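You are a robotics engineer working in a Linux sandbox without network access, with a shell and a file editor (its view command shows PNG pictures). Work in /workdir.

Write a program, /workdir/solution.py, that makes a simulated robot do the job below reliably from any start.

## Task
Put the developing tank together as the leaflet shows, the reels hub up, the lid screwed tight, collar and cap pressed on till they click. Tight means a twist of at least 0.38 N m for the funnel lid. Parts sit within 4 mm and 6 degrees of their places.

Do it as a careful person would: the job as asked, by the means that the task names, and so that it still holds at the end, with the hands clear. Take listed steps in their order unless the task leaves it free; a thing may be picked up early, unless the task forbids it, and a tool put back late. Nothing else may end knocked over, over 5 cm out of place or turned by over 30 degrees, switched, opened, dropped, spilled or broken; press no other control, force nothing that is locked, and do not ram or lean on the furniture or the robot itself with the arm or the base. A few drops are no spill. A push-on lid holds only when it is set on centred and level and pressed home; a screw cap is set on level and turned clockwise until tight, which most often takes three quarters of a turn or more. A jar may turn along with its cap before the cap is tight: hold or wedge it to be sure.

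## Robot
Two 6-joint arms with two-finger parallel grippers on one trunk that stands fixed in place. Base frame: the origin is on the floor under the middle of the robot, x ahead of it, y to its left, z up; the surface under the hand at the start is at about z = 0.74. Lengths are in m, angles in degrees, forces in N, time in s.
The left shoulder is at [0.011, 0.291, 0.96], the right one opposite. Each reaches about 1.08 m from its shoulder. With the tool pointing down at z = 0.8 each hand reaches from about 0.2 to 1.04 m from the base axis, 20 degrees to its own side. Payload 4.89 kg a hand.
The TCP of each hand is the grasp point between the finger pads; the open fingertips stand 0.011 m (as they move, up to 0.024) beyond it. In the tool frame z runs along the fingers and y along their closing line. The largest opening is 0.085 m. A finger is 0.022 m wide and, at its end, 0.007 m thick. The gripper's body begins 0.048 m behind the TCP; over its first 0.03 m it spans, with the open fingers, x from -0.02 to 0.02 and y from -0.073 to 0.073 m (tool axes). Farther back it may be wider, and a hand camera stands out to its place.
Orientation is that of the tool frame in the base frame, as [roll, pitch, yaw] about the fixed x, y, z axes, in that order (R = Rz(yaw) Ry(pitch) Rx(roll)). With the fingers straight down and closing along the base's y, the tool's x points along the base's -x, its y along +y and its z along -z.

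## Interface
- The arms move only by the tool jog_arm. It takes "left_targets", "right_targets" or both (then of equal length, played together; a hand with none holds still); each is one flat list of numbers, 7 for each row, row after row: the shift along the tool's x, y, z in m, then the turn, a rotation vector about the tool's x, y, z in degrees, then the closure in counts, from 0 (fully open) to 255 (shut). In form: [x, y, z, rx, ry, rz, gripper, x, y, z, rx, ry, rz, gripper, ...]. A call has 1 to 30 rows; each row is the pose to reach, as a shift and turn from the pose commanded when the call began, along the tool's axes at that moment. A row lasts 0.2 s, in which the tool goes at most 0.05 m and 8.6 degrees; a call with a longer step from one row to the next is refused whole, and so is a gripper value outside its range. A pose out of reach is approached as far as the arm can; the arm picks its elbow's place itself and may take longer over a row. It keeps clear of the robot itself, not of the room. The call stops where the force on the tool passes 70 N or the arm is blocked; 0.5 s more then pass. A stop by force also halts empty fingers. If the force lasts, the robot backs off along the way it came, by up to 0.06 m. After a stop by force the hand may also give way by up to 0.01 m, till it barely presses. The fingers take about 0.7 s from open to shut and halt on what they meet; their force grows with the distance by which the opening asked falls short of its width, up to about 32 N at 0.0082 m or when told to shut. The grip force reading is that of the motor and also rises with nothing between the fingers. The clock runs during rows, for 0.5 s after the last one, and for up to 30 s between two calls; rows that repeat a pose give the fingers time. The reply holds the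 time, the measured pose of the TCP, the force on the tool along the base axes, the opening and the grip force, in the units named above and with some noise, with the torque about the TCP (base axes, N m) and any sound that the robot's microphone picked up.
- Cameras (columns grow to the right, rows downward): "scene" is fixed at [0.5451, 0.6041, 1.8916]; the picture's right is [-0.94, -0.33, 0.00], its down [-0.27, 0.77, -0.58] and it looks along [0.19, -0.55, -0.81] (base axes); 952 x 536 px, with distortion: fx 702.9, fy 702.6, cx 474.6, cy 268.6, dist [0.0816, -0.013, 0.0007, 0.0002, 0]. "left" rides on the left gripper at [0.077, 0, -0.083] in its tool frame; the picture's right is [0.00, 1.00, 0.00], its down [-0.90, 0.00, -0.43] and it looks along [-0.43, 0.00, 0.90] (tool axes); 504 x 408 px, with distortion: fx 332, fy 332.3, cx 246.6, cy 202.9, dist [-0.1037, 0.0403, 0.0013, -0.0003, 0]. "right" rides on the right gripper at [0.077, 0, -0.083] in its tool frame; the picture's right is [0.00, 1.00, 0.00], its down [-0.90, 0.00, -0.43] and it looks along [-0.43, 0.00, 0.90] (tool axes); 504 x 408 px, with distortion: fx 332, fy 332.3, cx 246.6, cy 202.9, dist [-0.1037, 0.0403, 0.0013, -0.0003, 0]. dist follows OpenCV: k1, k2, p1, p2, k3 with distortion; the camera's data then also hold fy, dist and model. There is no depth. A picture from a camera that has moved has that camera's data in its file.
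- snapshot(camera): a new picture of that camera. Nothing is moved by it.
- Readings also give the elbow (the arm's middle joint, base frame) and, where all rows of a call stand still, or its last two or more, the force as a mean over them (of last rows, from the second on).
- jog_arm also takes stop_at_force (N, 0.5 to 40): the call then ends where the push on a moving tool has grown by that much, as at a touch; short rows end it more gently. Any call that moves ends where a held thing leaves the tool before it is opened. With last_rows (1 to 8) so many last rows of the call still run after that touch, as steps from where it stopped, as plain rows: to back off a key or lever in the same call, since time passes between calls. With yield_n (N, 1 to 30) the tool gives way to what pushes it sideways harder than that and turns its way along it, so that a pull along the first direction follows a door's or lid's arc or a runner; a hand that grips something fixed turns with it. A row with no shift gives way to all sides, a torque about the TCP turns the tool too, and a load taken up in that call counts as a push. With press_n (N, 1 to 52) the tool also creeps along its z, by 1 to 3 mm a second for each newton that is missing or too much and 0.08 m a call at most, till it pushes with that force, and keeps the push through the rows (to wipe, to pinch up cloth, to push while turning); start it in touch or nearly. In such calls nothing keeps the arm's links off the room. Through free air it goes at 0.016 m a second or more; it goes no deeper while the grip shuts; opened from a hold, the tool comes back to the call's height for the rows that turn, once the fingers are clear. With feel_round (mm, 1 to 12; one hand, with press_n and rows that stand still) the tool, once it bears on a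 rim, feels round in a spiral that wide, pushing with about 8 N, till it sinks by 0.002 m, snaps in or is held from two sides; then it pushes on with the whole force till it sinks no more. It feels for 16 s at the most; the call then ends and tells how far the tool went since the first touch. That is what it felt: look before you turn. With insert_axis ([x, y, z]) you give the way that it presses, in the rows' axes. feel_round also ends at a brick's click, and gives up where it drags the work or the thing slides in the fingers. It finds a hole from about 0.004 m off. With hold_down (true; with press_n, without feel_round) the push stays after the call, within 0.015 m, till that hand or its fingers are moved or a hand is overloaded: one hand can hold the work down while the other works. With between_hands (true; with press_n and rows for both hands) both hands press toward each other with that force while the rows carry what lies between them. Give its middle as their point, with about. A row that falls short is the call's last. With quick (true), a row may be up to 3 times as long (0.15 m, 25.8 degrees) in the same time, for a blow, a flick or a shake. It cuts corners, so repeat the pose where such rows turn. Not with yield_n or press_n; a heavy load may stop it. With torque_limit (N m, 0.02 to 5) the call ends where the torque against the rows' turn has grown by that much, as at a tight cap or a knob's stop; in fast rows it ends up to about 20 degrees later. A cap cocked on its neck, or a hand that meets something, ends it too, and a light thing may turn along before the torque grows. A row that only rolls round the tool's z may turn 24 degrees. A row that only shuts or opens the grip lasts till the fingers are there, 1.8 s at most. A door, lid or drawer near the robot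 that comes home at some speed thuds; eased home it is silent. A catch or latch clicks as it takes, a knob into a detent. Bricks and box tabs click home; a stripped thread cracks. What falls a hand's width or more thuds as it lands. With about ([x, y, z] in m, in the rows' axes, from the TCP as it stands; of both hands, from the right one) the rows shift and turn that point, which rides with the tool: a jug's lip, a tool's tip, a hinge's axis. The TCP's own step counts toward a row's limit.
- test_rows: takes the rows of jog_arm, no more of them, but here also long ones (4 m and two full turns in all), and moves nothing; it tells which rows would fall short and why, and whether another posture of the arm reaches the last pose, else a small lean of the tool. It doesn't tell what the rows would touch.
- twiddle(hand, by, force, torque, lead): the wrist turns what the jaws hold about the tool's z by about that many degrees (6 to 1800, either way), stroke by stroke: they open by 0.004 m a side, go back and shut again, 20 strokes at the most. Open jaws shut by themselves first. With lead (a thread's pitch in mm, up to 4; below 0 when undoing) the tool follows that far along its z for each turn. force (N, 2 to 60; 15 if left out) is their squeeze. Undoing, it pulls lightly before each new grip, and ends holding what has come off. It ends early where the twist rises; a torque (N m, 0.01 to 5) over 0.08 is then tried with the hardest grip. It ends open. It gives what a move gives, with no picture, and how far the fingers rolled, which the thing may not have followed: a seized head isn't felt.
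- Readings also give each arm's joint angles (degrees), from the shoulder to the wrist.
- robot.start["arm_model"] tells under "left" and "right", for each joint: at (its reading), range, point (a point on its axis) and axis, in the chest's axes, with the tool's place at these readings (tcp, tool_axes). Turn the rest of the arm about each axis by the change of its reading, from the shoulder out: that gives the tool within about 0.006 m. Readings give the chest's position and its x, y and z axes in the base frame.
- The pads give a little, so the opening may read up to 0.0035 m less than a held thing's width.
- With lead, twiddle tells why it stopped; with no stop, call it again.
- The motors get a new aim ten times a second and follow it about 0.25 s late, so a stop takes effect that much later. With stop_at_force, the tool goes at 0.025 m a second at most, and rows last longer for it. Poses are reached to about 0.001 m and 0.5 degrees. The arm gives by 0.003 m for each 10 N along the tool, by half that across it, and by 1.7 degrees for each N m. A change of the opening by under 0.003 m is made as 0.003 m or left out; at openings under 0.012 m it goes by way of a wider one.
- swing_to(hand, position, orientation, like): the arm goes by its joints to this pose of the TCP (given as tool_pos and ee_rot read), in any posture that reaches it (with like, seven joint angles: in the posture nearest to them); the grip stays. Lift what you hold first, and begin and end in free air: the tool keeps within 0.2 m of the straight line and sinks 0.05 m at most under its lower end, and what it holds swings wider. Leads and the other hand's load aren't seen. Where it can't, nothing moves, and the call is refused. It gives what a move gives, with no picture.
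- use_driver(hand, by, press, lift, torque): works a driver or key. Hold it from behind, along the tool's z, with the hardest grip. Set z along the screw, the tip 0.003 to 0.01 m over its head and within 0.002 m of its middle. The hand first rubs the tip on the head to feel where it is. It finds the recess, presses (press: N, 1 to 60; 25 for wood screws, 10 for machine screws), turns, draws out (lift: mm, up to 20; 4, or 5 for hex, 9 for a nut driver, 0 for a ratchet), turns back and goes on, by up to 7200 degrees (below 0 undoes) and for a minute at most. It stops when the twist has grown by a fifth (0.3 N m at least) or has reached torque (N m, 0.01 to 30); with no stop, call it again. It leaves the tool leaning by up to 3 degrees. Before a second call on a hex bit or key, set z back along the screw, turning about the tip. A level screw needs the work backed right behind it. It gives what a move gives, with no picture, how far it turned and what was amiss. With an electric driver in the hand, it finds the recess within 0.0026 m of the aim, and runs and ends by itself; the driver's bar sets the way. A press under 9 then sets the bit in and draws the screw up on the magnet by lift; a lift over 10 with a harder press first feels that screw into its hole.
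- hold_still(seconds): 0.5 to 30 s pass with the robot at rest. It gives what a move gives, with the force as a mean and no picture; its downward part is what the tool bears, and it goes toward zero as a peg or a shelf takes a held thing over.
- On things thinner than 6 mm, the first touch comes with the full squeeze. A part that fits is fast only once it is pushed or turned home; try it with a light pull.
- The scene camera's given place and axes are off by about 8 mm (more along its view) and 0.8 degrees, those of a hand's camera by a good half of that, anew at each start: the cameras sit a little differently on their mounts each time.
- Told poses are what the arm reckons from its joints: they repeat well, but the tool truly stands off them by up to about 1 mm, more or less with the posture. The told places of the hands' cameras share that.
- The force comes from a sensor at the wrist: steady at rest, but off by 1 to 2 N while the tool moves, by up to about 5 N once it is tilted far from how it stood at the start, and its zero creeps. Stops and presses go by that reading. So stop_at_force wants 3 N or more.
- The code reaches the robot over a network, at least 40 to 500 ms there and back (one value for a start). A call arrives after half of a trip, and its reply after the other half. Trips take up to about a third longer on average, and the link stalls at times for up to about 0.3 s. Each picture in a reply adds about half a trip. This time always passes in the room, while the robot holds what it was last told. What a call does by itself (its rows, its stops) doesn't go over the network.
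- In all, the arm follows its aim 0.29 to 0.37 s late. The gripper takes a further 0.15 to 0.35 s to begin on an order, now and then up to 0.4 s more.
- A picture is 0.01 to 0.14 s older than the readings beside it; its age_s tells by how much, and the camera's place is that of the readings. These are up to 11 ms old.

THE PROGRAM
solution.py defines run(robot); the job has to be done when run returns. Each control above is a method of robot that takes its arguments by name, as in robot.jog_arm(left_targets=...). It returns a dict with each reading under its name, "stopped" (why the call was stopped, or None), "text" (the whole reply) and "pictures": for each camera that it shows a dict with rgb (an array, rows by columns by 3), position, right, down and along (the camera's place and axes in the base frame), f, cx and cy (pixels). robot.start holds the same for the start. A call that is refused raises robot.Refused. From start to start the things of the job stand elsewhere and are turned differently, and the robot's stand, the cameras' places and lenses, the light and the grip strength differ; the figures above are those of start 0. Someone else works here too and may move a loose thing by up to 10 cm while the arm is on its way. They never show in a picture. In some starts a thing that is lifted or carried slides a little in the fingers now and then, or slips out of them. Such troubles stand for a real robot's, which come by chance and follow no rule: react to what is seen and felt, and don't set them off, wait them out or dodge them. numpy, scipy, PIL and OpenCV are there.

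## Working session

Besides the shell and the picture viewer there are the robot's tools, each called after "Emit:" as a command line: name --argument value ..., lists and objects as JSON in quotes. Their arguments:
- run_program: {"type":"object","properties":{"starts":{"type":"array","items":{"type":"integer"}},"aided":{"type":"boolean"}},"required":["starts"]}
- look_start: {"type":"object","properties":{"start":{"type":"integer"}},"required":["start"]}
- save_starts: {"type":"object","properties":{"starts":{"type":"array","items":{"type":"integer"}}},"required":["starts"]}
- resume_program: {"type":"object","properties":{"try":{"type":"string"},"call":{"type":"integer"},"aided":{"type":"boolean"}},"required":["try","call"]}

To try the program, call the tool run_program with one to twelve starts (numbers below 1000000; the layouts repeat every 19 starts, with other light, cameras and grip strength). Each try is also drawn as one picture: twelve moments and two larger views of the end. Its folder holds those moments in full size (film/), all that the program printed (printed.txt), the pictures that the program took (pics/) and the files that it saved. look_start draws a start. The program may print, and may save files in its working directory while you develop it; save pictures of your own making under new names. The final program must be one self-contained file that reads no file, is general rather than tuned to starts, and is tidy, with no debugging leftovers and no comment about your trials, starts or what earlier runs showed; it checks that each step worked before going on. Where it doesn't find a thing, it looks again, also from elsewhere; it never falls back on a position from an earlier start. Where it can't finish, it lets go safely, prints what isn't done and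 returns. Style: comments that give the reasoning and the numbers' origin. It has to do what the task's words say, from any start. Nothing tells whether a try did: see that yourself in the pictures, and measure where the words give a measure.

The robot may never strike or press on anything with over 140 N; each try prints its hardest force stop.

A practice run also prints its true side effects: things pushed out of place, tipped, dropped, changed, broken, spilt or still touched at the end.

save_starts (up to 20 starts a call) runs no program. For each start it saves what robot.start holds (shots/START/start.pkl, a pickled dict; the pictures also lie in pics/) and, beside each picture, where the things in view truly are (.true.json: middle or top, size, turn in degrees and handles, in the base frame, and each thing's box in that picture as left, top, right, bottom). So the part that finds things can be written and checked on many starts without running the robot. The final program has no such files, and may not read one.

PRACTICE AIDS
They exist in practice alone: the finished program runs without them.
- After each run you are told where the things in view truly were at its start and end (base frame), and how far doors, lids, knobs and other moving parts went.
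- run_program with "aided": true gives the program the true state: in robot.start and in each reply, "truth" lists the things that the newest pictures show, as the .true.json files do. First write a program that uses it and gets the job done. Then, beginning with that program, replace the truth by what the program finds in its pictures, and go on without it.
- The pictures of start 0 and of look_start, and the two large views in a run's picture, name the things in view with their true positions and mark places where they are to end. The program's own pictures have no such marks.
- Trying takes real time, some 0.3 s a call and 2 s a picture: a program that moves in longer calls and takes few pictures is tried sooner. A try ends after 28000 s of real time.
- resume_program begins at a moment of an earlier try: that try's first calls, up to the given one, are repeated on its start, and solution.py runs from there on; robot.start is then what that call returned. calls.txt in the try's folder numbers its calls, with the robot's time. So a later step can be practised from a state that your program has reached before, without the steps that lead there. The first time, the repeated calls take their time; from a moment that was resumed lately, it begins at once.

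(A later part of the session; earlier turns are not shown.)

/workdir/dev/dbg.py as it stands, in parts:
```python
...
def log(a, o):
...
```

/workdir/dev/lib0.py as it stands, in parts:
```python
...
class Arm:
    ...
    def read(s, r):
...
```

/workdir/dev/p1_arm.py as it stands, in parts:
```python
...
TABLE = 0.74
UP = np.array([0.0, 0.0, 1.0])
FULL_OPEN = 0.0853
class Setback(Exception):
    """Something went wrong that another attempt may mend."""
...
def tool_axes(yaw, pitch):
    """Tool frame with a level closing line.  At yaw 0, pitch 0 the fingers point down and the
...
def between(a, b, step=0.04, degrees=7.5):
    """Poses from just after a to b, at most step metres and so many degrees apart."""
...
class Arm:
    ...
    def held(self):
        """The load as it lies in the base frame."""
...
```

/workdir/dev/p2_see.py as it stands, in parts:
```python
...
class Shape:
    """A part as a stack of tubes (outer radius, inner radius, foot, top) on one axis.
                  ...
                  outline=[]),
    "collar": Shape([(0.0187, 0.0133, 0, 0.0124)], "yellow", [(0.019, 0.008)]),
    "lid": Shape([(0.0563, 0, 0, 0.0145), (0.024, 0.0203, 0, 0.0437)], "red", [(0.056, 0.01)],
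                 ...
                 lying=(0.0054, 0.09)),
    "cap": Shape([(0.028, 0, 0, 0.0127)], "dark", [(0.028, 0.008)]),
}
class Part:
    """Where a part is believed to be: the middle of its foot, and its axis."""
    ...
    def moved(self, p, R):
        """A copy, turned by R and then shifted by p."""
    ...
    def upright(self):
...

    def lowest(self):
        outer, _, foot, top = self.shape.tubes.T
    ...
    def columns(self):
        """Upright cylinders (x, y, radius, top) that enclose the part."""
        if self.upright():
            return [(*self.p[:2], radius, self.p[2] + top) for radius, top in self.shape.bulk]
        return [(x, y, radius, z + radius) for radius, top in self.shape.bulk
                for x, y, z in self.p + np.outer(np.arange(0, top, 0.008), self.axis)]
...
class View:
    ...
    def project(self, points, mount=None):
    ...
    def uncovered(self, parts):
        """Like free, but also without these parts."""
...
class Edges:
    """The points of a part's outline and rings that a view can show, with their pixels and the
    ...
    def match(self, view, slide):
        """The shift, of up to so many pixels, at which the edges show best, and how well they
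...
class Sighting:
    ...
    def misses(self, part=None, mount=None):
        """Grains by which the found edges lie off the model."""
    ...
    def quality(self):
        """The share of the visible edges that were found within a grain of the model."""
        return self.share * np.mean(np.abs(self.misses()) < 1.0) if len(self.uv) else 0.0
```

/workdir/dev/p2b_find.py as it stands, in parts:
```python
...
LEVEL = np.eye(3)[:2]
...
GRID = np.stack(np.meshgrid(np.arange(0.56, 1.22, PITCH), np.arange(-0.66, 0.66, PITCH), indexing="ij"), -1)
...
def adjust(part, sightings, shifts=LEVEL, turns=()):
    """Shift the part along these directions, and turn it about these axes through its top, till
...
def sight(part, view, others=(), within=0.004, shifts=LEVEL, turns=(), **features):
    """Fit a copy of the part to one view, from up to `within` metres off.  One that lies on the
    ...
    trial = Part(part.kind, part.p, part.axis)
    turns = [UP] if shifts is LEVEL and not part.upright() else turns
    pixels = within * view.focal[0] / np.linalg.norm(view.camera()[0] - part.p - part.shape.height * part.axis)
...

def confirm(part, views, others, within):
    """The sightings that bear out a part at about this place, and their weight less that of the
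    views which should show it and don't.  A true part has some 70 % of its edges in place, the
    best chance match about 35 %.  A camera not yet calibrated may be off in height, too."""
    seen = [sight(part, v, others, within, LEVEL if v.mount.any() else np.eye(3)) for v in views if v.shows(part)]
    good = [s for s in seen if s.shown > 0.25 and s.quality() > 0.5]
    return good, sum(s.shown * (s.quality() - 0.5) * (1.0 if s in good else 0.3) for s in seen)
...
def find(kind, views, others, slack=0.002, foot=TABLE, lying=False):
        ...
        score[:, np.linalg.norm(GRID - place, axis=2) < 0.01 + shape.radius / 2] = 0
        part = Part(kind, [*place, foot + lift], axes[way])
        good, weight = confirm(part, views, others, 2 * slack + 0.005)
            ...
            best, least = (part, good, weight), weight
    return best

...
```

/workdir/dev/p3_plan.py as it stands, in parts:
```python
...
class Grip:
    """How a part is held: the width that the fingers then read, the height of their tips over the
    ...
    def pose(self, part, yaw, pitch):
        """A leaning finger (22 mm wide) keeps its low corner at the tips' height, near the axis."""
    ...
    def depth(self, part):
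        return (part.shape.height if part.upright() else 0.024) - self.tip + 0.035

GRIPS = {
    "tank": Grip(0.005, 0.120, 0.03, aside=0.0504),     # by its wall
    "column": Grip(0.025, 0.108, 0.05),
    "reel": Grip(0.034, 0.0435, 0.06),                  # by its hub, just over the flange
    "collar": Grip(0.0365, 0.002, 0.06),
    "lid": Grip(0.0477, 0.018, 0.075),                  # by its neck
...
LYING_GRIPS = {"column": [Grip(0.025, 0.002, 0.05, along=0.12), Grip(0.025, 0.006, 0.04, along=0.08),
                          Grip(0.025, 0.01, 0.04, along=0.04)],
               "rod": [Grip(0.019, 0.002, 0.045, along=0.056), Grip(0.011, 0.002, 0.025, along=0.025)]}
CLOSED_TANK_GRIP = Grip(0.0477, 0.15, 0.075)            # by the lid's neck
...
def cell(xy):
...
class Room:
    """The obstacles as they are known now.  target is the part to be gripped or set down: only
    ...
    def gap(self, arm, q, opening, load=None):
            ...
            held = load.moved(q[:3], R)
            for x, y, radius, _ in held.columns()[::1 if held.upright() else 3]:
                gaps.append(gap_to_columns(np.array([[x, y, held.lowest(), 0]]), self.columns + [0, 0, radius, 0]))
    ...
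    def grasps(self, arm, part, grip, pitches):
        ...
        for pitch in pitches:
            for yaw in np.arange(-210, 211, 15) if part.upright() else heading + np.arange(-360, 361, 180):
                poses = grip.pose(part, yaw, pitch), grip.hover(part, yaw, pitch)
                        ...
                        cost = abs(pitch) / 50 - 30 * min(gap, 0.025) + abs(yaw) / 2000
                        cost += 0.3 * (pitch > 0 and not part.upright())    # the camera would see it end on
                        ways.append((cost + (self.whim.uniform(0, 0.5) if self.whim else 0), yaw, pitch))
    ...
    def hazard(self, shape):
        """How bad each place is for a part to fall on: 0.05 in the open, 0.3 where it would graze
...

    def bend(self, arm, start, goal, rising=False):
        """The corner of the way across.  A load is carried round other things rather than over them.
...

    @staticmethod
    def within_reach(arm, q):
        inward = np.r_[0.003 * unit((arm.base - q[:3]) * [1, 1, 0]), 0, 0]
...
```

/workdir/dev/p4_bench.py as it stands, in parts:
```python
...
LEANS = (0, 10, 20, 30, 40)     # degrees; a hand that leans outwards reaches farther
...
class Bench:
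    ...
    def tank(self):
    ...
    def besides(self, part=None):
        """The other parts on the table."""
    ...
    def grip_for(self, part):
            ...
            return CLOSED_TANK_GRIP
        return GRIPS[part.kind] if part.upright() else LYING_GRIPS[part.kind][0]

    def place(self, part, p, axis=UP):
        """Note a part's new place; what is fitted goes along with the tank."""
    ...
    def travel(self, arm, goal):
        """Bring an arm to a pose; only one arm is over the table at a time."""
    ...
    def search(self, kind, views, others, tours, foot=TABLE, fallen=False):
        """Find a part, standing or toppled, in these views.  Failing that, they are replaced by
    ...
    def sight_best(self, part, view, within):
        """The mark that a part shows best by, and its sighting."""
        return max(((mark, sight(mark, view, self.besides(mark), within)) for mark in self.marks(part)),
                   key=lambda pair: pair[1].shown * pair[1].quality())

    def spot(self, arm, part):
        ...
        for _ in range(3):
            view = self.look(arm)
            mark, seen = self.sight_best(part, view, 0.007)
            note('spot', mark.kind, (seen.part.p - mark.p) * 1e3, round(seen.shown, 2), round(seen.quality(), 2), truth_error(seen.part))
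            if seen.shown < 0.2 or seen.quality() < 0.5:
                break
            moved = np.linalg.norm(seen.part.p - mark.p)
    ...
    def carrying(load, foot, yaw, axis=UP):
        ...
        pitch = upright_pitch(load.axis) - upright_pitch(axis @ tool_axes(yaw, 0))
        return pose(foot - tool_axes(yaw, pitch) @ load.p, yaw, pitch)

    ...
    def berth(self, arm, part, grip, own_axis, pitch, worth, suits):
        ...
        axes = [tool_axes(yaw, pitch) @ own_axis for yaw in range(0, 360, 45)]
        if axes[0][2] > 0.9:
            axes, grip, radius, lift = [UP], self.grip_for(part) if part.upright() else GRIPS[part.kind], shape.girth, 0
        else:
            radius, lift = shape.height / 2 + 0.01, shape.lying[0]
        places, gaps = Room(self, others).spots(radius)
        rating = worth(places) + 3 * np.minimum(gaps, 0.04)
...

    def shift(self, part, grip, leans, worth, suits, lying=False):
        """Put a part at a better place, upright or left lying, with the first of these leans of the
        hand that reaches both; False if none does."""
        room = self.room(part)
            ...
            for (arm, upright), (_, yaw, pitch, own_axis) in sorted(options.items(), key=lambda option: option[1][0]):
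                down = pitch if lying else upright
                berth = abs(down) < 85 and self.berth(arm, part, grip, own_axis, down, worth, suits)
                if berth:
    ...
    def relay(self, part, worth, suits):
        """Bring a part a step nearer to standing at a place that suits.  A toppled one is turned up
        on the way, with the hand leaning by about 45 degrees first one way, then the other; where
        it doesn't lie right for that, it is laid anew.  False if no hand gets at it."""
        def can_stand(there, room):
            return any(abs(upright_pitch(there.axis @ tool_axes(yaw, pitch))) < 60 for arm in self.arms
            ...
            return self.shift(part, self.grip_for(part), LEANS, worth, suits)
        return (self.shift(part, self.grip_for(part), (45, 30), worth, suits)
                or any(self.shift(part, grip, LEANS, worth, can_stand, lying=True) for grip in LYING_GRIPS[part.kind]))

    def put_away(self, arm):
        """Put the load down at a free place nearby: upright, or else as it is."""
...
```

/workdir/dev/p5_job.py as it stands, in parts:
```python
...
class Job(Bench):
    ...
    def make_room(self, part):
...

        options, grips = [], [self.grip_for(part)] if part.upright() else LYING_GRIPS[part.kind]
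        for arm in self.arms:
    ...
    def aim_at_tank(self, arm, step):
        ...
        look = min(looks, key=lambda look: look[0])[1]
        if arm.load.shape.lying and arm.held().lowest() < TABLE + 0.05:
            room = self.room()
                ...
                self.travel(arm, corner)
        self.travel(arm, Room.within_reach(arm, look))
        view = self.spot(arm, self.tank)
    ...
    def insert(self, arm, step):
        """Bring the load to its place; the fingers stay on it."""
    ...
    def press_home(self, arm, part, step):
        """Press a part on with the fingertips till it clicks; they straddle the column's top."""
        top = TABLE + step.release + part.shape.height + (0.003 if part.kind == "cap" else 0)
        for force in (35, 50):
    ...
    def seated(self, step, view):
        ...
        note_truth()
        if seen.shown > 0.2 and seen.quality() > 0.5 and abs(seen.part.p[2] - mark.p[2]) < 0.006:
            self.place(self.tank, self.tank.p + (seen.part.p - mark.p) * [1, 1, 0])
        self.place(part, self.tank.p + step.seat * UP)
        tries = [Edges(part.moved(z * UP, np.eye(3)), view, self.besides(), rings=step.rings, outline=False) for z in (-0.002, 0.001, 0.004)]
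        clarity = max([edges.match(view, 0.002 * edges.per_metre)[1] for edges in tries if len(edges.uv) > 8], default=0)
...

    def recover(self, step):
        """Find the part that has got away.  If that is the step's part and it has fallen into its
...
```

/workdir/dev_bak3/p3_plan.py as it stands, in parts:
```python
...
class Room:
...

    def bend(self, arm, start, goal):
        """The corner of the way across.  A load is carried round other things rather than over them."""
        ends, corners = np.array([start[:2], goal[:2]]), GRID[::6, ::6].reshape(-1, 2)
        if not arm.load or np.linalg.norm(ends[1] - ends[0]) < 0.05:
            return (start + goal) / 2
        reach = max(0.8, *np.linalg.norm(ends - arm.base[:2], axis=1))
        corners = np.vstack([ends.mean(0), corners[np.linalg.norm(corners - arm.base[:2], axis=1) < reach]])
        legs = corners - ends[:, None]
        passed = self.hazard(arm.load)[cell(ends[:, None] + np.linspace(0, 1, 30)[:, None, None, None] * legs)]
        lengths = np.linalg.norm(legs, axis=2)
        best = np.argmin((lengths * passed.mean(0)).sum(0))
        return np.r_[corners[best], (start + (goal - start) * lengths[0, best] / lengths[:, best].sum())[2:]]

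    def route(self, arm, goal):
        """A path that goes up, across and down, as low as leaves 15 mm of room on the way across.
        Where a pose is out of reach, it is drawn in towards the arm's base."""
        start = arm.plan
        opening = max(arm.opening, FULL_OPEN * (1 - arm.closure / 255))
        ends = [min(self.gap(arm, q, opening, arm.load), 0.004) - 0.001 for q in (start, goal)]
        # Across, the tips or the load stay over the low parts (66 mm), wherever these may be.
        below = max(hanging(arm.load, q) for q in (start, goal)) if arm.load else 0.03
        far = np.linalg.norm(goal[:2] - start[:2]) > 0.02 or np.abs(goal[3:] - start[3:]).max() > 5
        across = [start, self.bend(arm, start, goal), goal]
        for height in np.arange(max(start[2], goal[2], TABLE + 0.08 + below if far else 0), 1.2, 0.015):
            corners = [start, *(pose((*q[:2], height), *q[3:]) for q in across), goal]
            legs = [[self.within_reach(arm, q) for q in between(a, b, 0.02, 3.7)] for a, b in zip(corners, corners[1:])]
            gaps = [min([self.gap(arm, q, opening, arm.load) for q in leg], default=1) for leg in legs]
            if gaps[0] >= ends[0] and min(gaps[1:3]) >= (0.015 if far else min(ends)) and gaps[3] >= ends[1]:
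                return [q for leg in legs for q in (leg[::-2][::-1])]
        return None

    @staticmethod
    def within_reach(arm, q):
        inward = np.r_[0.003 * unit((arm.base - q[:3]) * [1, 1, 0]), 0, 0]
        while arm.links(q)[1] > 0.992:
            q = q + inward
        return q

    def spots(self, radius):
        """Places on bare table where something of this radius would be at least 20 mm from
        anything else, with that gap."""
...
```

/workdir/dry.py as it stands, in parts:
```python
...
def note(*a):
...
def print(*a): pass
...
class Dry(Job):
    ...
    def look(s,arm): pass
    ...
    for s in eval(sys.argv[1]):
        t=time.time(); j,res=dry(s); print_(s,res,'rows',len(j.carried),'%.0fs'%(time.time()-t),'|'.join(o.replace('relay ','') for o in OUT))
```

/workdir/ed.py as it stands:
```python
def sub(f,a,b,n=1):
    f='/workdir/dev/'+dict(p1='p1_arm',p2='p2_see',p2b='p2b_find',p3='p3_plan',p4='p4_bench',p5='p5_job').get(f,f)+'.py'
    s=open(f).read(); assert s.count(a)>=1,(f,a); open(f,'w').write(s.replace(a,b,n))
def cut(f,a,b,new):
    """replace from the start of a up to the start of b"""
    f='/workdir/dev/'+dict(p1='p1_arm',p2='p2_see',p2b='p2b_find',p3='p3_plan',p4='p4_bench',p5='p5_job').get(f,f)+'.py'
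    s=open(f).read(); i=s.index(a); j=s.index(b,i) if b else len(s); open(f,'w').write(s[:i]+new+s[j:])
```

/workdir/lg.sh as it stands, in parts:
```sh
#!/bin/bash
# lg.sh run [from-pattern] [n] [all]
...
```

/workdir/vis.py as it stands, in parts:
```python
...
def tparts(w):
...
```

```bash
cd /workdir; ./lg.sh 028_start49 "STEP cap" 48
```

```text
STEP cap
spot cap [ 0.82 -0.08 0. ] 1.0 0.98 ERR [ 0.6 -0.23 -0.65] tilt 0
gripped cap 0.0555 [ 0.19 -0.18 0. ] 0.63 0.69 ERR [ 0.79 -0.12 -0.65] tilt 0
 #177 l 0.7781 -0.0269 0.9819 -27.2 -0.1 F [ 0.3 -0.1 -0.2] T [0.02 0.03 0. ] op 0.0087 row 12 (left hand): the held thing left the tool thud
SETBACK the cap slipped out of the fingers
 #178 l 0.7780 -0.0270 0.9818 -27.1 -0.1 F [ 0.2 -0.2 -0.3] T [0.03 0.01 0. ] op 0.0209 thud
 #179 l 0.7779 -0.0272 1.0019 -27.1 -0.1 F [-0.1 0. -0.7] T [ 0. -0.01 -0.01] op 0.0209 thud
 #180 l 0.7780 -0.0272 1.0021 -27.1 -0.1 F [ 0.3 0. -0.5] T [0. 0.05 0. ] op 0.0851 thud
 #181 l 0.7747 -0.0249 1.0603 -27.1 -0.1 F [ 0.4 -0.1 -0.4] T [0.04 0.05 0.01] op 0.0851 thud
 MOVED cap [0.813, -0.046, 0.748] tilt 180 from [0.698, -0.196, 0.748]
refound cap [ 36.14 -20.13 0. ] [0. 0. 1.] ERR [ 0.45 -0.82 -0.65] tilt 180
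 #183 l 0.8137 -0.0470 0.8081 60.0 -0.1 F [ 0.6 0.2 -0.4] T [-0.04 0.07 0.01] op 0.0851 thud
spot cap [-0.17 0.99 0. ] 1.0 0.57 ERR [ 0.28 0.17 -0.65] tilt 180
 #185 l 0.8130 -0.0464 0.7643 60.0 -0.0 F [ 0.5 -0.4 -0.2] T [0.05 0.08 0. ] op 0.0851 saf5.0 thud
 #186 l 0.8131 -0.0463 0.7634 60.0 -0.0 F [ 0. -0.1 -0.1] T [0.02 0.02 0. ] op 0.0559 thud
gripped cap 0.0559 [0.29 0.06 0. ] 0.63 0.46 ERR [ 0.6 1.21 -0.65] tilt 180
 #188 l 0.8130 -0.0462 0.7840 60.0 -0.0 F [ 0.3 0.2 -0.6] T [-0.02 0.05 -0.01] op 0.0559 thud
 #189 l 0.8373 0.0192 0.9808 -3.2 0.1 F [ 0.7 -0.4 -0.9] T [0.07 0.08 0. ] op 0.0559 thud
 MOVED cap [0.837, 0.019, 0.965] tilt 180 from [0.813, -0.046, 0.748]
load cap 0.0559 [ 0.23 0.08 -0.32] tilt -1.0 0.62 0.9 was ERR [ 1. -0.07 -0.25] tilt 180
 now ERR [0.91 0.02 0.07] tilt 180
spot lid [0.1 0.44 0. ] 0.9 0.86 ERR [ 0.5 -0.24 0.85] tilt 0
 #191 l 0.8021 0.1068 0.9513 -3.7 1.0 F [ 0.6 -0.5 -0.5] T [0.07 0.07 0.01] op 0.0559 thud
 #192 l 0.8024 0.1067 0.9403 -3.7 1.0 F [0.4 0. 0.7] T [0. 0.04 0.01] op 0.0559 saf4.0 row 6 (left hand): touch 
lowered cap 0.1772 0.1685 [0.4 0. 0.7]
 MOVED cap [0.802, 0.107, 0.925] tilt 179 from [0.837, 0.019, 0.965]
load cap 0.0559 [ 0.87 -0.25 -1.76] tilt -4.1 0.31 1.0 was ERR [ 1.26 -0.48 -0.42] tilt 179
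 now ERR [ 1.26 -0.48 -0.42] tilt 179
SETBACK the cap caught on the way in
 MOVED cap [0.813, 0.014, 0.965] tilt 179 from [0.837, 0.019, 0.965]
load cap 0.0559 [-0.03 -0.06 0.05] tilt 0.1 0.62 0.92 was ERR [ 1.02 -0.67 0.48] tilt 179
 now ERR [ 1.02 -0.73 0.43] tilt 179
spot lid [ 0.19 -0.03 0. ] 0.87 0.77 ERR [ 0.68 -0.26 0.85] tilt 0
 #198 l 0.8022 0.1064 0.9403 -18.6 1.1 F [ 0.7 -0.4 0.5] T [0.07 0.1 0.02] op 0.0559 saf4.0 row 7 (left hand): touch 
lowered cap 0.1771 0.1685 [ 0.7 -0.4 0.5]
load cap 0.0559 [ 0.95 -0.14 -1.8 ] tilt -4.4 0.31 1.0 was ERR [ 1.01 -1.04 0.53] tilt 179
 now ERR [ 1.01 -1.04 0.53] tilt 179
SETBACK the cap caught on the way in
 MOVED cap [0.882, 0.156, 0.965] tilt 180 from [0.802, 0.107, 0.925]
load cap 0.0559 [ 0.17 -0.03 -0.16] tilt -0.8 0.61 0.98 was ERR [ 0.42 -1.36 -0.18] tilt 180
 now ERR [ 0.35 -1.34 -0.02] tilt 180
spot lid [-0.49 -0.97 0. ] 0.81 0.85 ERR [ 0.19 -1.23 0.85] tilt 0
 #204 l 0.8018 0.1056 0.9399 -33.2 1.6 F [0.3 0. 0.4] T [0.02 0.02 0.01] op 0.0559 saf4.0 row 7 (left hand): touch 
lowered cap 0.1768 0.1685 [0.3 0. 0.4]
load cap 0.0559 [ 0.98 -0.14 -1.74] tilt -4.7 0.31 1.0 was ERR [ 0.48 -1.13 0.29] tilt 180
 now ERR [ 0.48 -1.13 0.29] tilt 180
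SETBACK the cap caught on the way in
load cap 0.0559 [ 0.38 -0.13 -0.44] tilt -1.8 0.61 1.0 was ERR [ 0.75 -0.98 0.09] tilt 180
```

```bash
cd /workdir; ./lg.sh 028_start44 "STEP collar" 16 all; for s in 34 50; do grep -B7 -A4 "gripped well" runs/028_start$s/log.txt | grep -v "^    view" | sed -e 's/  */ /g' | cut -c1-170; echo; done; grep -h -B3 "^refound tank" runs/028_start{37,46,48,50}/log.txt | grep -v "^    view" | grep "spot\|refound" | sed -e 's/  */ /g'; grep -h "^spot tank" runs/028*/log.txt | awk '{for(i=1;i<=NF;i++) if($i=="ERR"){ if ($(i-1)<0.56 || $(i-2)<0.3) print}}' | sed -e 's/  */ /g'
```

```text
STEP collar
 #91 r 0.7380 0.1343 0.8107 -0.1 -0.1 F [0.5 0.2 0. ] T [0. 0.05 0.01] op 0.0601 
spot collar [0.99 0.4 0. ] 1.0 0.93 ERR [ 1.03 -0.31 1.2 ] tilt 0
 #93 r 0.7389 0.1347 0.7657 -0.1 -0.0 F [0.2 0.3 0.2] T [-0.03 0.02 0.01] op 0.0601 saf5.0 
 #94 r 0.7389 0.1347 0.7659 -0.1 -0.0 F [0.2 0.3 0.5] T [-0.04 0.02 0.02] op 0.0376 
gripped collar 0.0376 [-0.29 0.12 0. ] 0.71 0.98 ERR [ 0.73 -0.23 0.2 ] tilt 0
 #96 r 0.7386 0.1348 0.7856 -0.1 -0.0 F [ 0.4 0. -0.5] T [ 0.02 0.03 -0.02] op 0.0376 
 #97 r 0.7849 -0.0359 0.9533 -6.1 -0.0 F [ 0.7 0.4 -0.1] T [-0.04 0.1 0.01] op 0.0 row 10 (right hand): the held thing left the tool thud
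SETBACK the collar slipped out of the fingers
 #98 r 0.7848 -0.0360 0.9733 -6.0 0.1 F [-0.2 0.2 -0.6] T [-0.02 -0.03 -0.03] op 0.0 thud
 #99 r 0.7342 -0.1162 0.9731 -11.0 0.2 F [ 0.5 0.6 -0.4] T [-0.07 0.06 0. ] op 0.0 thud
 MOVED collar [0.86, 0.017, 0.758] tilt 90 from [0.738, 0.135, 0.747]
inspect collar tank [ 0.07 -0.38 0. ] 0.81 1.0
 truth [('tank', [0, 0], 0.74, 0), ('column', [1, 0], 0.744, 0), ('reel', [1, 0], 0.802, 0), ('reel', [1, 0], 0.748, 0)]
 clarity collar 0.01
 offset [ 0. 0. 116.]
 #38 l 0.9358 0.1775 0.8523 -45.3 0.1 F [ 0.2 -0.2 0. ] T [0.03 0.03 0. ] op 0.0595 
spot reel [-0.28 -0.15 0. ] 1.0 0.9 ERR [0.27 0.35 0.5 ] tilt 0
 #40 l 0.9361 0.1776 0.8080 -45.2 0.1 F [ 0. -0.8 -0.2] T [0.11 0. 0.01] op 0.0595 {'stop_at_force': 5.0} 
 #41 l 0.9361 0.1776 0.8081 -45.2 0.1 F [ 0. -0.6 0. ] T [0.08 0. 0.01] op 0.0 
 #42 l 0.9361 0.1776 0.8081 -45.2 0.1 F [ 0.2 -0.5 -0.1] T [0.07 0.04 0.01] op 0.0595 
 #43 l 0.9366 0.1784 0.8523 -45.2 0.2 F [-0.3 0. -0.1] T [-0.01 -0.03 -0.02] op 0.0595 
SETBACK the reel wasn't gripped well
 #44 l 0.9366 0.1783 0.8523 -45.2 0.1 F [ 0. -0.2 0. ] T [ 0.03 0. -0.02] op 0.0595 
 MOVED reel [0.904, 0.256, 0.767] tilt 0 from [0.936, 0.178, 0.767]
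spot reel [0.46 9.54 0. ] 1.0 0.04 ERR [ 32.73 -68.1 0.5 ] tilt 0

 #63 r 0.7029 0.0973 0.8513 -0.2 0.2 F [-0.6 0.5 0.1] T [-0.07 -0.08 0.02] op 0.0597 
spot reel [1.61 0.24 0. ] 1.0 0.9 ERR [1.1 0.21 0.5 ] tilt 0
 #65 r 0.7047 0.0979 0.8077 -0.2 0.2 F [-0.6 -0.3 0. ] T [ 0.01 -0.09 0.02] op 0.0597 {'stop_at_force': 5.0} 
 #66 r 0.7046 0.0979 0.8078 -0.2 0.2 F [-0.7 -0.7 0.2] T [ 0.1 -0.11 0.03] op 0.0 
 #67 r 0.7046 0.0979 0.8077 -0.2 0.2 F [-0.7 -0.7 0.2] T [ 0.1 -0.1 0.04] op 0.06 
 #68 r 0.7046 0.0972 0.8518 -0.2 0.2 F [-0.5 -0.2 -0.9] T [ 0.02 -0.07 0. ] op 0.06 
SETBACK the reel wasn't gripped well
 #69 r 0.7045 0.0972 0.8517 0.1 -0.0 F [-0.8 -0.2 -0.1] T [ 0.04 -0.12 0.01] op 0.06 
 MOVED reel [0.679, 0.039, 0.767] tilt 0 from [0.703, 0.097, 0.767]
spot reel [-5.6 -3.94 0. ] 1.0 0.07 ERR [19.5 54.27 0.5 ] tilt 0

refound tank [-75.52 6.63 0. ] [0. 0. 1.] ERR [-0.6 0.23 -0.35] tilt 0
refound tank [-0.14 -1.04 0. ] [0. 0. 1.] ERR [-0.04 -0.51 -0.35] tilt 0
refound tank [ 0.15 -0.77 0. ] [0. 0. 1.] ERR [-0.25 0.88 -0.35] tilt 0
refound tank [-0.02 -0.12 0. ] [0. 0. 1.] ERR [-0.28 0.76 -0.35] tilt 0
refound tank [-44.31 62.13 0. ] [0. 0. 1.] ERR [ 0.07 1.19 -0.35] tilt 0
refound tank [-0.49 -0.31 0. ] [0. 0. 1.] ERR [-0.42 0.41 -0.35] tilt 0
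spot tank [-0.12 -0.05 0. ] 0.69 0.53 ERR [ 0.09 -0.19 -0.35] tilt 0
spot tank [0. 0. 0.] 0.81 0.0 ERR [58.92 -5.4 -0.35] tilt 0
spot tank [0. 0. 0.] 1.0 0.0 ERR [ 44.39 -60.94 -0.35] tilt 0
```

```bash
cd /workdir; cat > t31.py <<'EOF'
import glob,re,collections
C=collections.defaultdict(list)
for f in sorted(glob.glob('runs/0[12]*_start*/log.txt')):
    L=[l for l in open(f) if not l.startswith('    view')]
    for i,l in enumerate(L):
        if l.startswith('SAB'):
            k=l.split()[1]; h=eval(re.search(r'hand (\[.*?\])',l).group(1))[2]; res=eval(l.split('->')[1])
            if not res: continue
            r=max(res,key=lambda r:(r[2]>5,r[1][0])); tilt,foot=r[2],r[1][0]
        elif l.startswith('SETBACK') and 'slipped' in l and not L[i-2].startswith('SAB') and not L[i-1].startswith('SAB'):
            k=l.split()[2]; h=float(L[i-1].split()[4]); mv=next((x for x in L[i+1:i+12] if 'MOVED '+k in x),None)
            tilt=int(mv.split('tilt ')[1].split()[0]) if mv else 0; foot=eval(re.search(r'(\[.*?\])',mv).group(1))[2] if mv else .74
            foot=.02 if foot<.5 else .74
        else: continue
        h-= .74+dict(column=.13,reel=.066,collar=.024,lid=.04,rod=.074,cap=.023,tank=.144)[k]
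        st='floor' if foot<.5 else 'up' if tilt<6 else 'inv' if tilt>150 else 'side' if 80<tilt<100 else 'askew%d@%.3f'%(tilt,foot)
        C[k,'low' if h<.06 else 'mid' if h<.13 else 'high'].append(st)
for k in sorted(C): print(k,dict(collections.Counter(C[k])))
EOF
python3 t31.py; grep -l "collar.*tilt 1[78][0-9]" runs/*/log.txt | head; python3 - <<'EOF'
import sys; sys.argv=['x']
exec(open('/workdir/vis.py').read().split("if __name__")[0])
ims=[]
for run,pat,kind in (('028_start49','spot cap','cap'),('028_start44','MOVED collar','collar'),('028_start44','spot collar','collar')):
    idx=[];last=None
    L=open(f'/workdir/runs/{run}/log.txt').read().split('\n')
    for l in L:
        if l.startswith('    view'): last=int(l.split()[1])
        elif pat in l: idx.append(last+('MOVED' in pat))
    idx=idx[:2] if 'spot' in pat else [idx[0],idx[0]+3,idx[0]+4]
    V=lv(run,idx)
    for i in idx:
        w=V[i]; t=[t for t in w.truth if t['name'].endswith(kind)]
        if not t: continue
        u=(w.project(np.array(t[0]['centre']))*2.5).astype(int); im=np.pad(raw(w,2.5,.5),((200,200),(200,200),(0,0)))
        ims.append(im[u[1]:u[1]+400,u[0]:u[0]+400])
save(ims,cols=3)
EOF
```

```text
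('cap', 'high') {'up': 5, 'inv': 1}
('cap', 'low') {'up': 1}
('collar', 'high') {'side': 2, 'up': 2}
('collar', 'low') {'up': 2}
('collar', 'mid') {'up': 2}
('column', 'high') {'side': 4, 'up': 2, 'floor': 2}
('column', 'low') {'side': 2, 'up': 2}
('column', 'mid') {'side': 3}
('lid', 'high') {'up': 7}
('lid', 'low') {'up': 2}
('reel', 'high') {'up': 11, 'inv': 1}
('reel', 'low') {'up': 2}
('reel', 'mid') {'up': 2}
('rod', 'high') {'side': 6, 'up': 1}
('rod', 'low') {'side': 1, 'up': 2}
('rod', 'mid') {'up': 1}
('tank', 'low') {'up': 1}
('tank', 'mid') {'side': 1}
```

View /workdir/v/a.png

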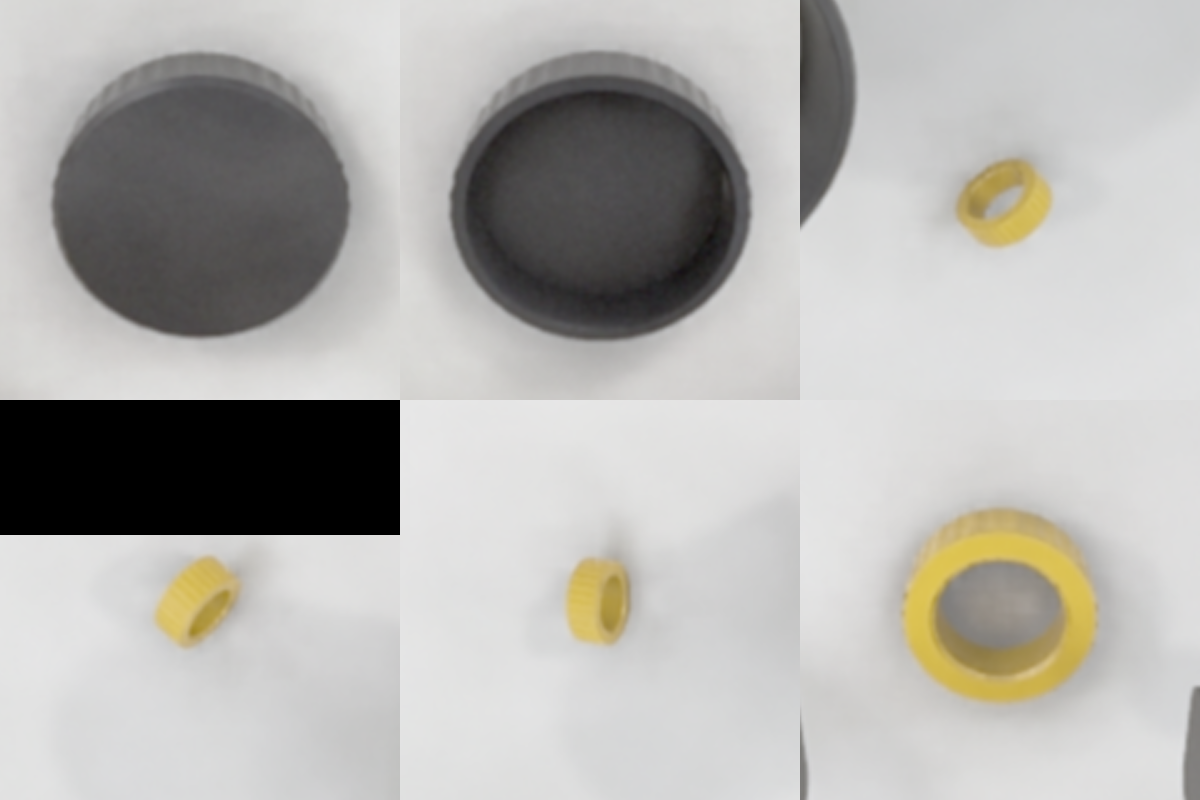

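```bash
cd /workdir; cp -r dev dev_bak4; for s in 37 46 50; do grep -v "^    view" runs/028_start$s/log.txt | grep -B5 -E "^refound tank \[ ?-?0\." | grep -E "^(spot|load)" | sed -e 's/  */ /g' | cut -c1-110; done; python3 - <<'EOF'
import sys,glob; sys.argv=['x']
exec(open('/workdir/vis.py').read().split("if __name__")[0]); from vi import views_for
res=[]
for d in sorted(glob.glob('/workdir/runs/02[468]_*')):
    run=d.split('/')[-1]; idx=[i for _,i,l in views_for('^spot cap',run)]
    if not idx: continue
    V=lv(run,idx)
    for i in idx:
        w=V[i]; t=[t for t in w.truth if t['name'].endswith('cap')]
        if not t: continue
        s=sight(Part('cap',[*t[0]['centre'][:2],TABLE]),w,[],.004)
        if s.shown<.5 or s.quality()<.4: continue
        out=[]
        for r in (.0245,.0235):
            e=Edges(s.part,w,[],rings=[(r,.0135,'deep',1)],outline=False); out.append(e.match(w,.0007*e.per_metre)[1])
        res.append((t[0]['tilt']>90,s.quality(),*out))
a=np.array(res,float); print(a[a[:,0]>0].round(2)); print(len(a),a[a[:,0]==0].max(0),a[a[:,0]==0].min(0))
EOF
```

```text
[[1.   0.56 0.8  0.48]
 [1.   0.46 0.58 0.04]
 [1.   0.45 0.62 0.07]
 [1.   0.48 0.61 0.08]
 [1.   0.48 0.62 0.09]]
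45 [0.     0.9881 0.2699 0.2192] [ 0.      0.6477 -0.1473 -0.2257]
```

```bash
cd /workdir; for s in 37 46 50; do grep -E "^(spot|refound|STEP)" runs/028_start$s/log.txt | grep -B1 -E "^refound tank \[ ?-?0\." | grep -E "^spot" | sed -e 's/  */ /g' | cut -c1-110; done; python3 - <<'EOF'
import sys,glob; sys.argv=['x']
exec(open('/workdir/vis.py').read().split("if __name__")[0]); from vi import views_for
ims=[]
for run in ('028_start37','028_start46','028_start50'):
    hits=views_for('^(spot|refound tank)',run)
    idx=[a[1] for a,b in zip(hits,hits[1:]) if b[2].startswith('refound') and abs(float(b[2].split('[')[1].split()[0]))<1]
    V=lv(run,idx)
    for i in idx:
        w=V[i]; w.free=w.uncovered([w.load]) if w.load else w.free; P=tparts(w); t=[p for p in P if p.kind=='tank'][0]
        s=sight(t,w,[p for p in P if p is not t],.004); ims.append(draw(w,[s.part],[s],scale=1.25,gamma=.5)); print(run,i,s.shown,s.share,s.quality())
save(ims,cols=2)
EOF
```

```text
spot collar [-0.05 -0.46 0. ] 0.81 0.45 ERR [-0.46 0.1 0.2 ] tilt 0
spot collar [-0.09 -0.87 0. ] 0.8 0.48 ERR [-0.5 0.37 0.2 ] tilt 0
spot collar [0.16 0.38 0. ] 0.81 0.46 ERR [-0.1 0.85 0.2 ] tilt 0
spot collar [-0.88 1.84 0. ] 0.81 0.49 ERR [-0.96 1.65 0.2 ] tilt 0
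028_start37 39 0.373134328358209 1.0 0.96
028_start46 28 0.328125 0.7619047619047619 0.6190476190476191
028_start46 36 0.25 1.0 1.0
028_start50 40 0.2923076923076923 1.0 0.7894736842105263
```

View /workdir/v/a.png

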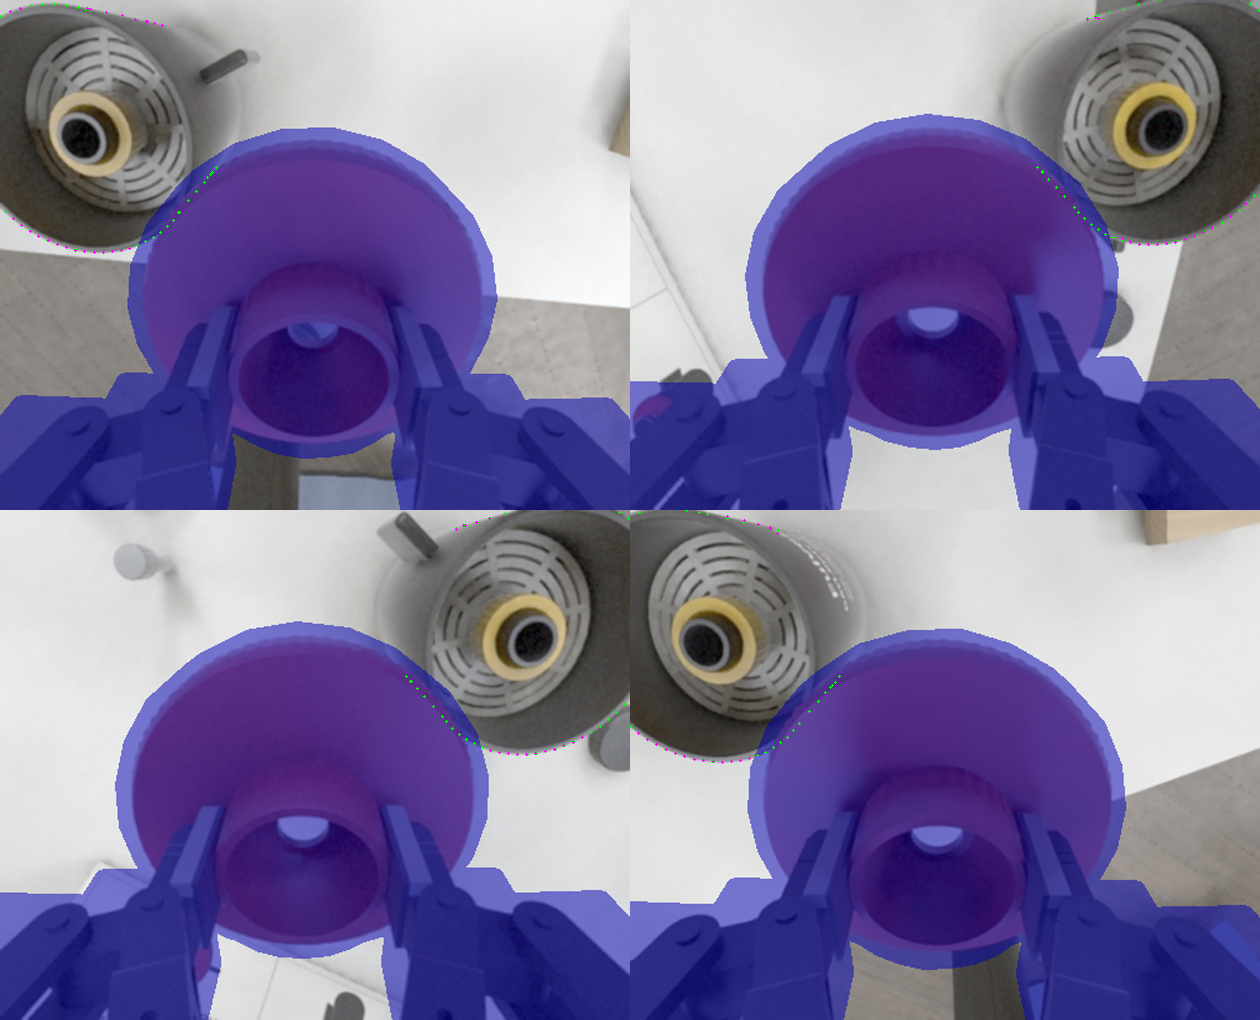

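```bash
cd /workdir; cat > /tmp/e.py <<'EOF'
import sys; sys.path.insert(0,'/workdir')
from ed import *
# --- shapes
sub('p2','"yellow", [(0.019, 0.008)]),','"yellow", [(0.019, 0.008)], lying=(0.0187, 0)),')
sub('p2','''    "cap": Shape([(0.028, 0, 0, 0.0127)], "dark", [(0.028, 0.008)]),''','''    "cap": Shape([(0.028, 0, 0, 0.0127), (0.025, 0, 0, 0.0155)], "dark", [(0.028, 0.008)],
                 [(0.0245, 0.0, "deep", 1)], outline=[(0.028, 0, 0, 0.0127)], lying=(0.028, 0)),''')
sub('p2','''    def lowest(self):''','''    def lies(self):
        """Whether it is on its side: neither upright nor upside down."""
        return abs(self.axis[2]) <= 0.9

    def lowest(self):''')
sub('p2','''        if self.upright():
            return [(*self.p[:2], radius, self.p[2] + top) for radius, top in self.shape.bulk]
''','''        if not self.lies():
            return [(*self.p[:2], radius, self.p[2] + top * self.upright()) for radius, top in self.shape.bulk]
''')
sub('p2b','shifts is LEVEL and not part.upright()','shifts is LEVEL and part.lies()')
sub('p2b','''def confirm(''','''def clarity(part, view, others, rings, within):
    """How plainly these rings of a part show up to `within` metres from their place, from 0 to 1."""
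    edges = Edges(part, view, others, rings=rings, outline=False)
    return edges.match(view, within * edges.per_metre)[1] if len(edges.uv) > 8 else 0.0


def confirm(''')
cut('p2b','        part = Part(kind, [*place, foot + lift], axes[way])','    return best','''        # The footprint of a disc on its edge doesn't tell which way it faces.
        for axis in [axes[way]] if shape.height > shape.radius else axes[::3]:
            part = Part(kind, [*(place + (axes[way] - axis)[:2] * shape.height / 2), foot + lift], axis)
            good, weight = confirm(part, views, others, 2 * slack + 0.005)
            if good and weight > least:
                part.p[:2] = np.median([s.part.p[:2] for s in good], axis=0)
                adjust(part, good, turns=[UP] if lying else ())
                best, least = (part, good, weight), weight
''')
# --- grips, planning
sub('p3','''(part.shape.height if part.upright() else 0.024) - self.tip''','''(max(self.width, 0.024) if part.lies() else part.shape.height) - self.tip''')
sub('p3','''Grip(0.011, 0.002, 0.025, along=0.025)]}''','''Grip(0.011, 0.002, 0.025, along=0.025)],
               "collar": [Grip(0.0365, 0.003, 0.06, along=0.014)],
               "cap": [Grip(0.056, 0.0125, 0.085, along=0.015)]}''')
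sub('p3','np.arange(-210, 211, 15) if part.upright() else heading + np.arange(-360, 361, 180):','heading + np.arange(-360, 361, 180) if part.lies() else np.arange(-210, 211, 15):')
sub('p3','(pitch > 0 and not part.upright())','(pitch > 0 and part.lies())')
sub('p3','''            for x, y, radius, _ in held.columns()[::1 if held.upright() else 3]:''','''            gaps.append(held.lowest() - TABLE)
            for x, y, radius, _ in held.columns()[::3 if held.lies() else 1]:''')
cut('p3','    def bend(self','    @staticmethod\n    def within_reach','''    def bend(self, arm, start, goal):
        """The corner of the way across.  A load is carried round other things rather than over them."""
        ends, corners = np.array([start[:2], goal[:2]]), GRID[::6, ::6].reshape(-1, 2)
        if not arm.load or np.linalg.norm(ends[1] - ends[0]) < 0.05:
            return (start + goal) / 2
        reach = max(0.8, *np.linalg.norm(ends - arm.base[:2], axis=1))
        corners = np.vstack([ends.mean(0), corners[np.linalg.norm(corners - arm.base[:2], axis=1) < reach]])
        legs = corners - ends[:, None]
        passed = cell(ends[:, None] + np.linspace(0, 1, 30)[:, None, None, None] * legs)
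        lengths = np.linalg.norm(legs, axis=2)
        best = np.argmin((lengths * self.hazard(arm.load.shape)[passed].mean(0)).sum(0))
        return np.r_[corners[best], (start + (goal - start) * lengths[0, best] / lengths[:, best].sum())[2:]]

    def route(self, arm, goal):
        """A path across and then down to a goal, with 15 mm of room on the way across.  Empty fingers
        first go up over the low parts (66 mm), wherever these may be.  A load, which might fall, stays
        close to the table and climbs only where it must.  Poses out of reach are drawn in."""
        start, opening = arm.plan, max(arm.opening, FULL_OPEN * (1 - arm.closure / 255))

        def at(q, z):
            return self.within_reach(arm, pose((*q[:2], z), *q[3:]))

        def gap(q):
            return self.gap(arm, q, opening, arm.load)

        ends = [min(gap(q), 0.004) - 0.001 for q in (start, goal)]
        far = np.linalg.norm(goal[:2] - start[:2]) > 0.02 or np.abs(goal[3:] - start[3:]).max() > 5
        corners = [q * [1, 1, 0, 1, 1] for q in (start, self.bend(arm, start, goal), goal)]
        across = corners[:1] + [q for a, b in zip(corners, corners[1:]) for q in between(a, b, 0.02, 3.7) or [b]]
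        z, heights = start[2] if arm.load else max(start[2], goal[2], (TABLE + 0.11) * far), []
        for q in across:
            while z < 1.2 and gap(at(q, z)) < (0.015 if far else min(ends)):
                z += 0.01
            heights.append(z)
        heights = heights[1:] + [max(z, goal[2])]       # each height is reached one step ahead
        for i in range(len(heights) - 1, 1, -1):
            heights[i - 1] = max(heights[i - 1], heights[i] - 0.04)
        across = [at(q, height) for q, height in zip(across, heights)]
        up, down = ([at(q, q[2]) for q in between(a, b, 0.02)] for a, b in ((start, across[0]), (across[-1], goal)))
        if z >= 1.2 or ends[1] < -0.006 or any(gap(q) < least for leg, least in zip((up, down), ends) for q in leg):
            return None
        return [q for leg in (up, across[1:], down) for q in leg[::-2][::-1]]

''')
# --- bench
sub('p4','return GRIPS[part.kind] if part.upright() else LYING_GRIPS[part.kind][0]','return LYING_GRIPS[part.kind][0] if part.lies() else GRIPS[part.kind]')
sub('p4','''                   key=lambda pair: pair[1].shown * pair[1].quality())''','''                   key=lambda pair: (pair[1].plain(), pair[1].shown * pair[1].quality()))

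    def check_cap(self, cap, view):
        """A cap that has fallen may lie upside down.  Its inner rim then shows at about 0.6; on its
        plain top nothing passes 0.3."""
        upturned = Part("cap", cap.p + cap.shape.height * UP, -UP)
        trial = sight(upturned, view, self.besides(cap), 0.004).part
        if clarity(trial, view, self.besides(cap), cap.shape.rings, 0.0007) > 0.42:
            self.place(cap, trial.p, -UP)
            raise Setback("the cap lies upside down")''')
sub('p2','''        return self.share * np.mean(np.abs(self.misses()) < 1.0) if len(self.uv) else 0.0
''','''        return self.share * np.mean(np.abs(self.misses()) < 1.0) if len(self.uv) else 0.0

    def plain(self):
        """Whether this is the part.  It has some 70 % of its edges in place, the best chance match 35 %."""
        return self.shown > 0.2 and self.quality() > 0.5
''')
sub('p2b','''        views which should show it and don't.  A true part has some 70 % of its edges in place, the
'''.replace('        v','    v'),'''    views which should show it and don't.  A camera not yet calibrated may be off in height, too."""
''')
sub('p2b','''    best chance match about 35 %.  A camera not yet calibrated may be off in height, too."""
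''','')
sub('p2b','if s.shown > 0.25 and s.quality() > 0.5]','if s.shown > 0.25 and s.plain()]')
sub('p4','''            view = self.look(arm)
            mark, seen = self.sight_best(part, view, 0.007)''','''            view = self.look(arm)
            if part.kind == "cap" and part.upright():
                self.check_cap(part, view)
            mark, seen = self.sight_best(part, view, 0.007)''')
sub('p4','            if seen.shown < 0.2 or seen.quality() < 0.5:\n','            if not seen.plain():\n')
sub('p4','''        return pose(foot - tool_axes(yaw, pitch) @ load.p, yaw, pitch)''','''        return pose(foot - tool_axes(yaw, pitch) @ load.p, yaw, (pitch + 180) % 360 - 180)''')
cut('p4','        if axes[0][2] > 0.9:\n','        places, gaps = Room','''        if abs(axes[0][2]) > 0.9:
            axes, radius = [np.sign(axes[0][2]) * UP], shape.girth
        else:
            radius = max(shape.height / 2, shape.radius) + 0.01
        there = Part(part.kind, np.zeros(3), axes[0])
        lift = -there.lowest()
        if there.lies() != part.lies():
            grip = LYING_GRIPS[part.kind][0] if there.lies() else GRIPS[part.kind]
''')
sub('p4','''    def shift(self, part, grip, leans, worth, suits, lying=False):
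        """Put a part at a better place, upright or left lying, with the first of these leans of the
        hand that reaches both; False if none does."""''','''    def shift(self, part, grip, leans, worth, suits, as_it_lies=False):
        """Put a part at a better place, with the first of these leans of the hand that reaches both;
        False if none does.  On the way a toppled part is turned up, and an upturned one onto its edge."""''')
sub('p4','''                down = pitch if lying else upright
''','''                down = pitch if as_it_lies else upright if part.axis[2] > -0.9 else pitch - np.copysign(90, pitch)
''')
cut('p4','        """Bring a part a step nearer','        def can_stand','''        """Bring a part a step nearer to standing at a place that suits.  For a quarter turn the hand
        leans by about 45 degrees first one way, then the other; a part that doesn't lie right for that
        is laid anew.  False if no hand gets at it."""
''')
cut('p4','        return (self.shift(part, self.grip_for(part), (45, 30)','    def put_away','''        grips, then = (LYING_GRIPS[part.kind], can_stand) if part.lies() else ([GRIPS[part.kind]], lambda *_: True)
        return (self.shift(part, grips[0], (45, 30), worth, suits if part.lies() else can_stand)
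                or any(self.shift(part, grip, LEANS, worth, then, as_it_lies=True) for grip in grips))

''')
# --- job
cut('p5','        if arm.load.shape.lying and arm.held().lowest()','        self.travel(arm, Room.within_reach(arm, look))','')
sub('p5','[self.grip_for(part)] if part.upright() else LYING_GRIPS[part.kind]','LYING_GRIPS[part.kind] if part.lies() else [self.grip_for(part)]')
sub('p5','step.release + part.shape.height + (0.003 if part.kind == "cap" else 0)','step.release + part.shape.height')
sub('p5','if seen.shown > 0.2 and seen.quality() > 0.5 and abs(','if seen.plain() and abs(')
cut('p5','        tries = [Edges(part.moved','    def recover','''        shows = max(clarity(part.moved(z * UP, np.eye(3)), view, self.besides(), step.rings, 0.002) for z in (-0.002, 0.001, 0.004))
        note('   clarity', part.kind, round(shows, 2))
        if shows > 0.3:
            part.p = sight(part, view, self.besides(), 0.002, rings=step.rings, outline=False).part.p
        note('   offset', (part.p - self.tank.p) * 1e3)
        return shows > 0.3

''')
EOF
python3 /tmp/e.py && cat >> dry.py <<'EOF'
EOF
sed -i "s/'rows',len(j.carried),/'rows',len(j.carried),'high',[sum(c[0]==k and c[2].lowest()>.84 and np.linalg.norm(c[2].p[:2]-j.tank.p[:2])>.02 for c in j.carried) for k in ('column','reel','collar','lid','rod','cap')],/" dry.py; python3 dry.py "range(19)" 2>&1 | cut -c1-60 | sed -e 's/np.int64//g' ; python3 dry.py "range(19)" 2>&1 | grep -c SETBACK
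```

```text
0 ok rows 233 high [(6), (14), (6), 
1 ok rows 248 high [(6), (13), (11),
2 ok rows 231 high [(6), (13), (6), 
3 ok rows 235 high [(6), (14), (6), 
4 ok rows 286 high [(8), (14), (44),
5 ok rows 239 high [(6), (13), (17),
6 ok rows 231 high [(6), (13), (6), 
7 ok rows 221 high [(6), (14), (6), 
8 ok rows 209 high [(6), (14), (6), 
9 ok rows 219 high [(7), (14), (6), 
10 ok rows 231 high [(7), (14), (8),
11 ok rows 236 high [(6), (14), (7),
12 ok rows 256 high [(8), (13), (7),
13 ok rows 253 high [(6), (14), (6),
14 ok rows 267 high [(6), (14), (6),
15 ok rows 230 high [(6), (13), (6),
16 ok rows 238 high [(9), (14), (9),
17 ok rows 291 high [(9), (38), (10)
18 ok rows 266 high [(8), (13), (6),
0
```

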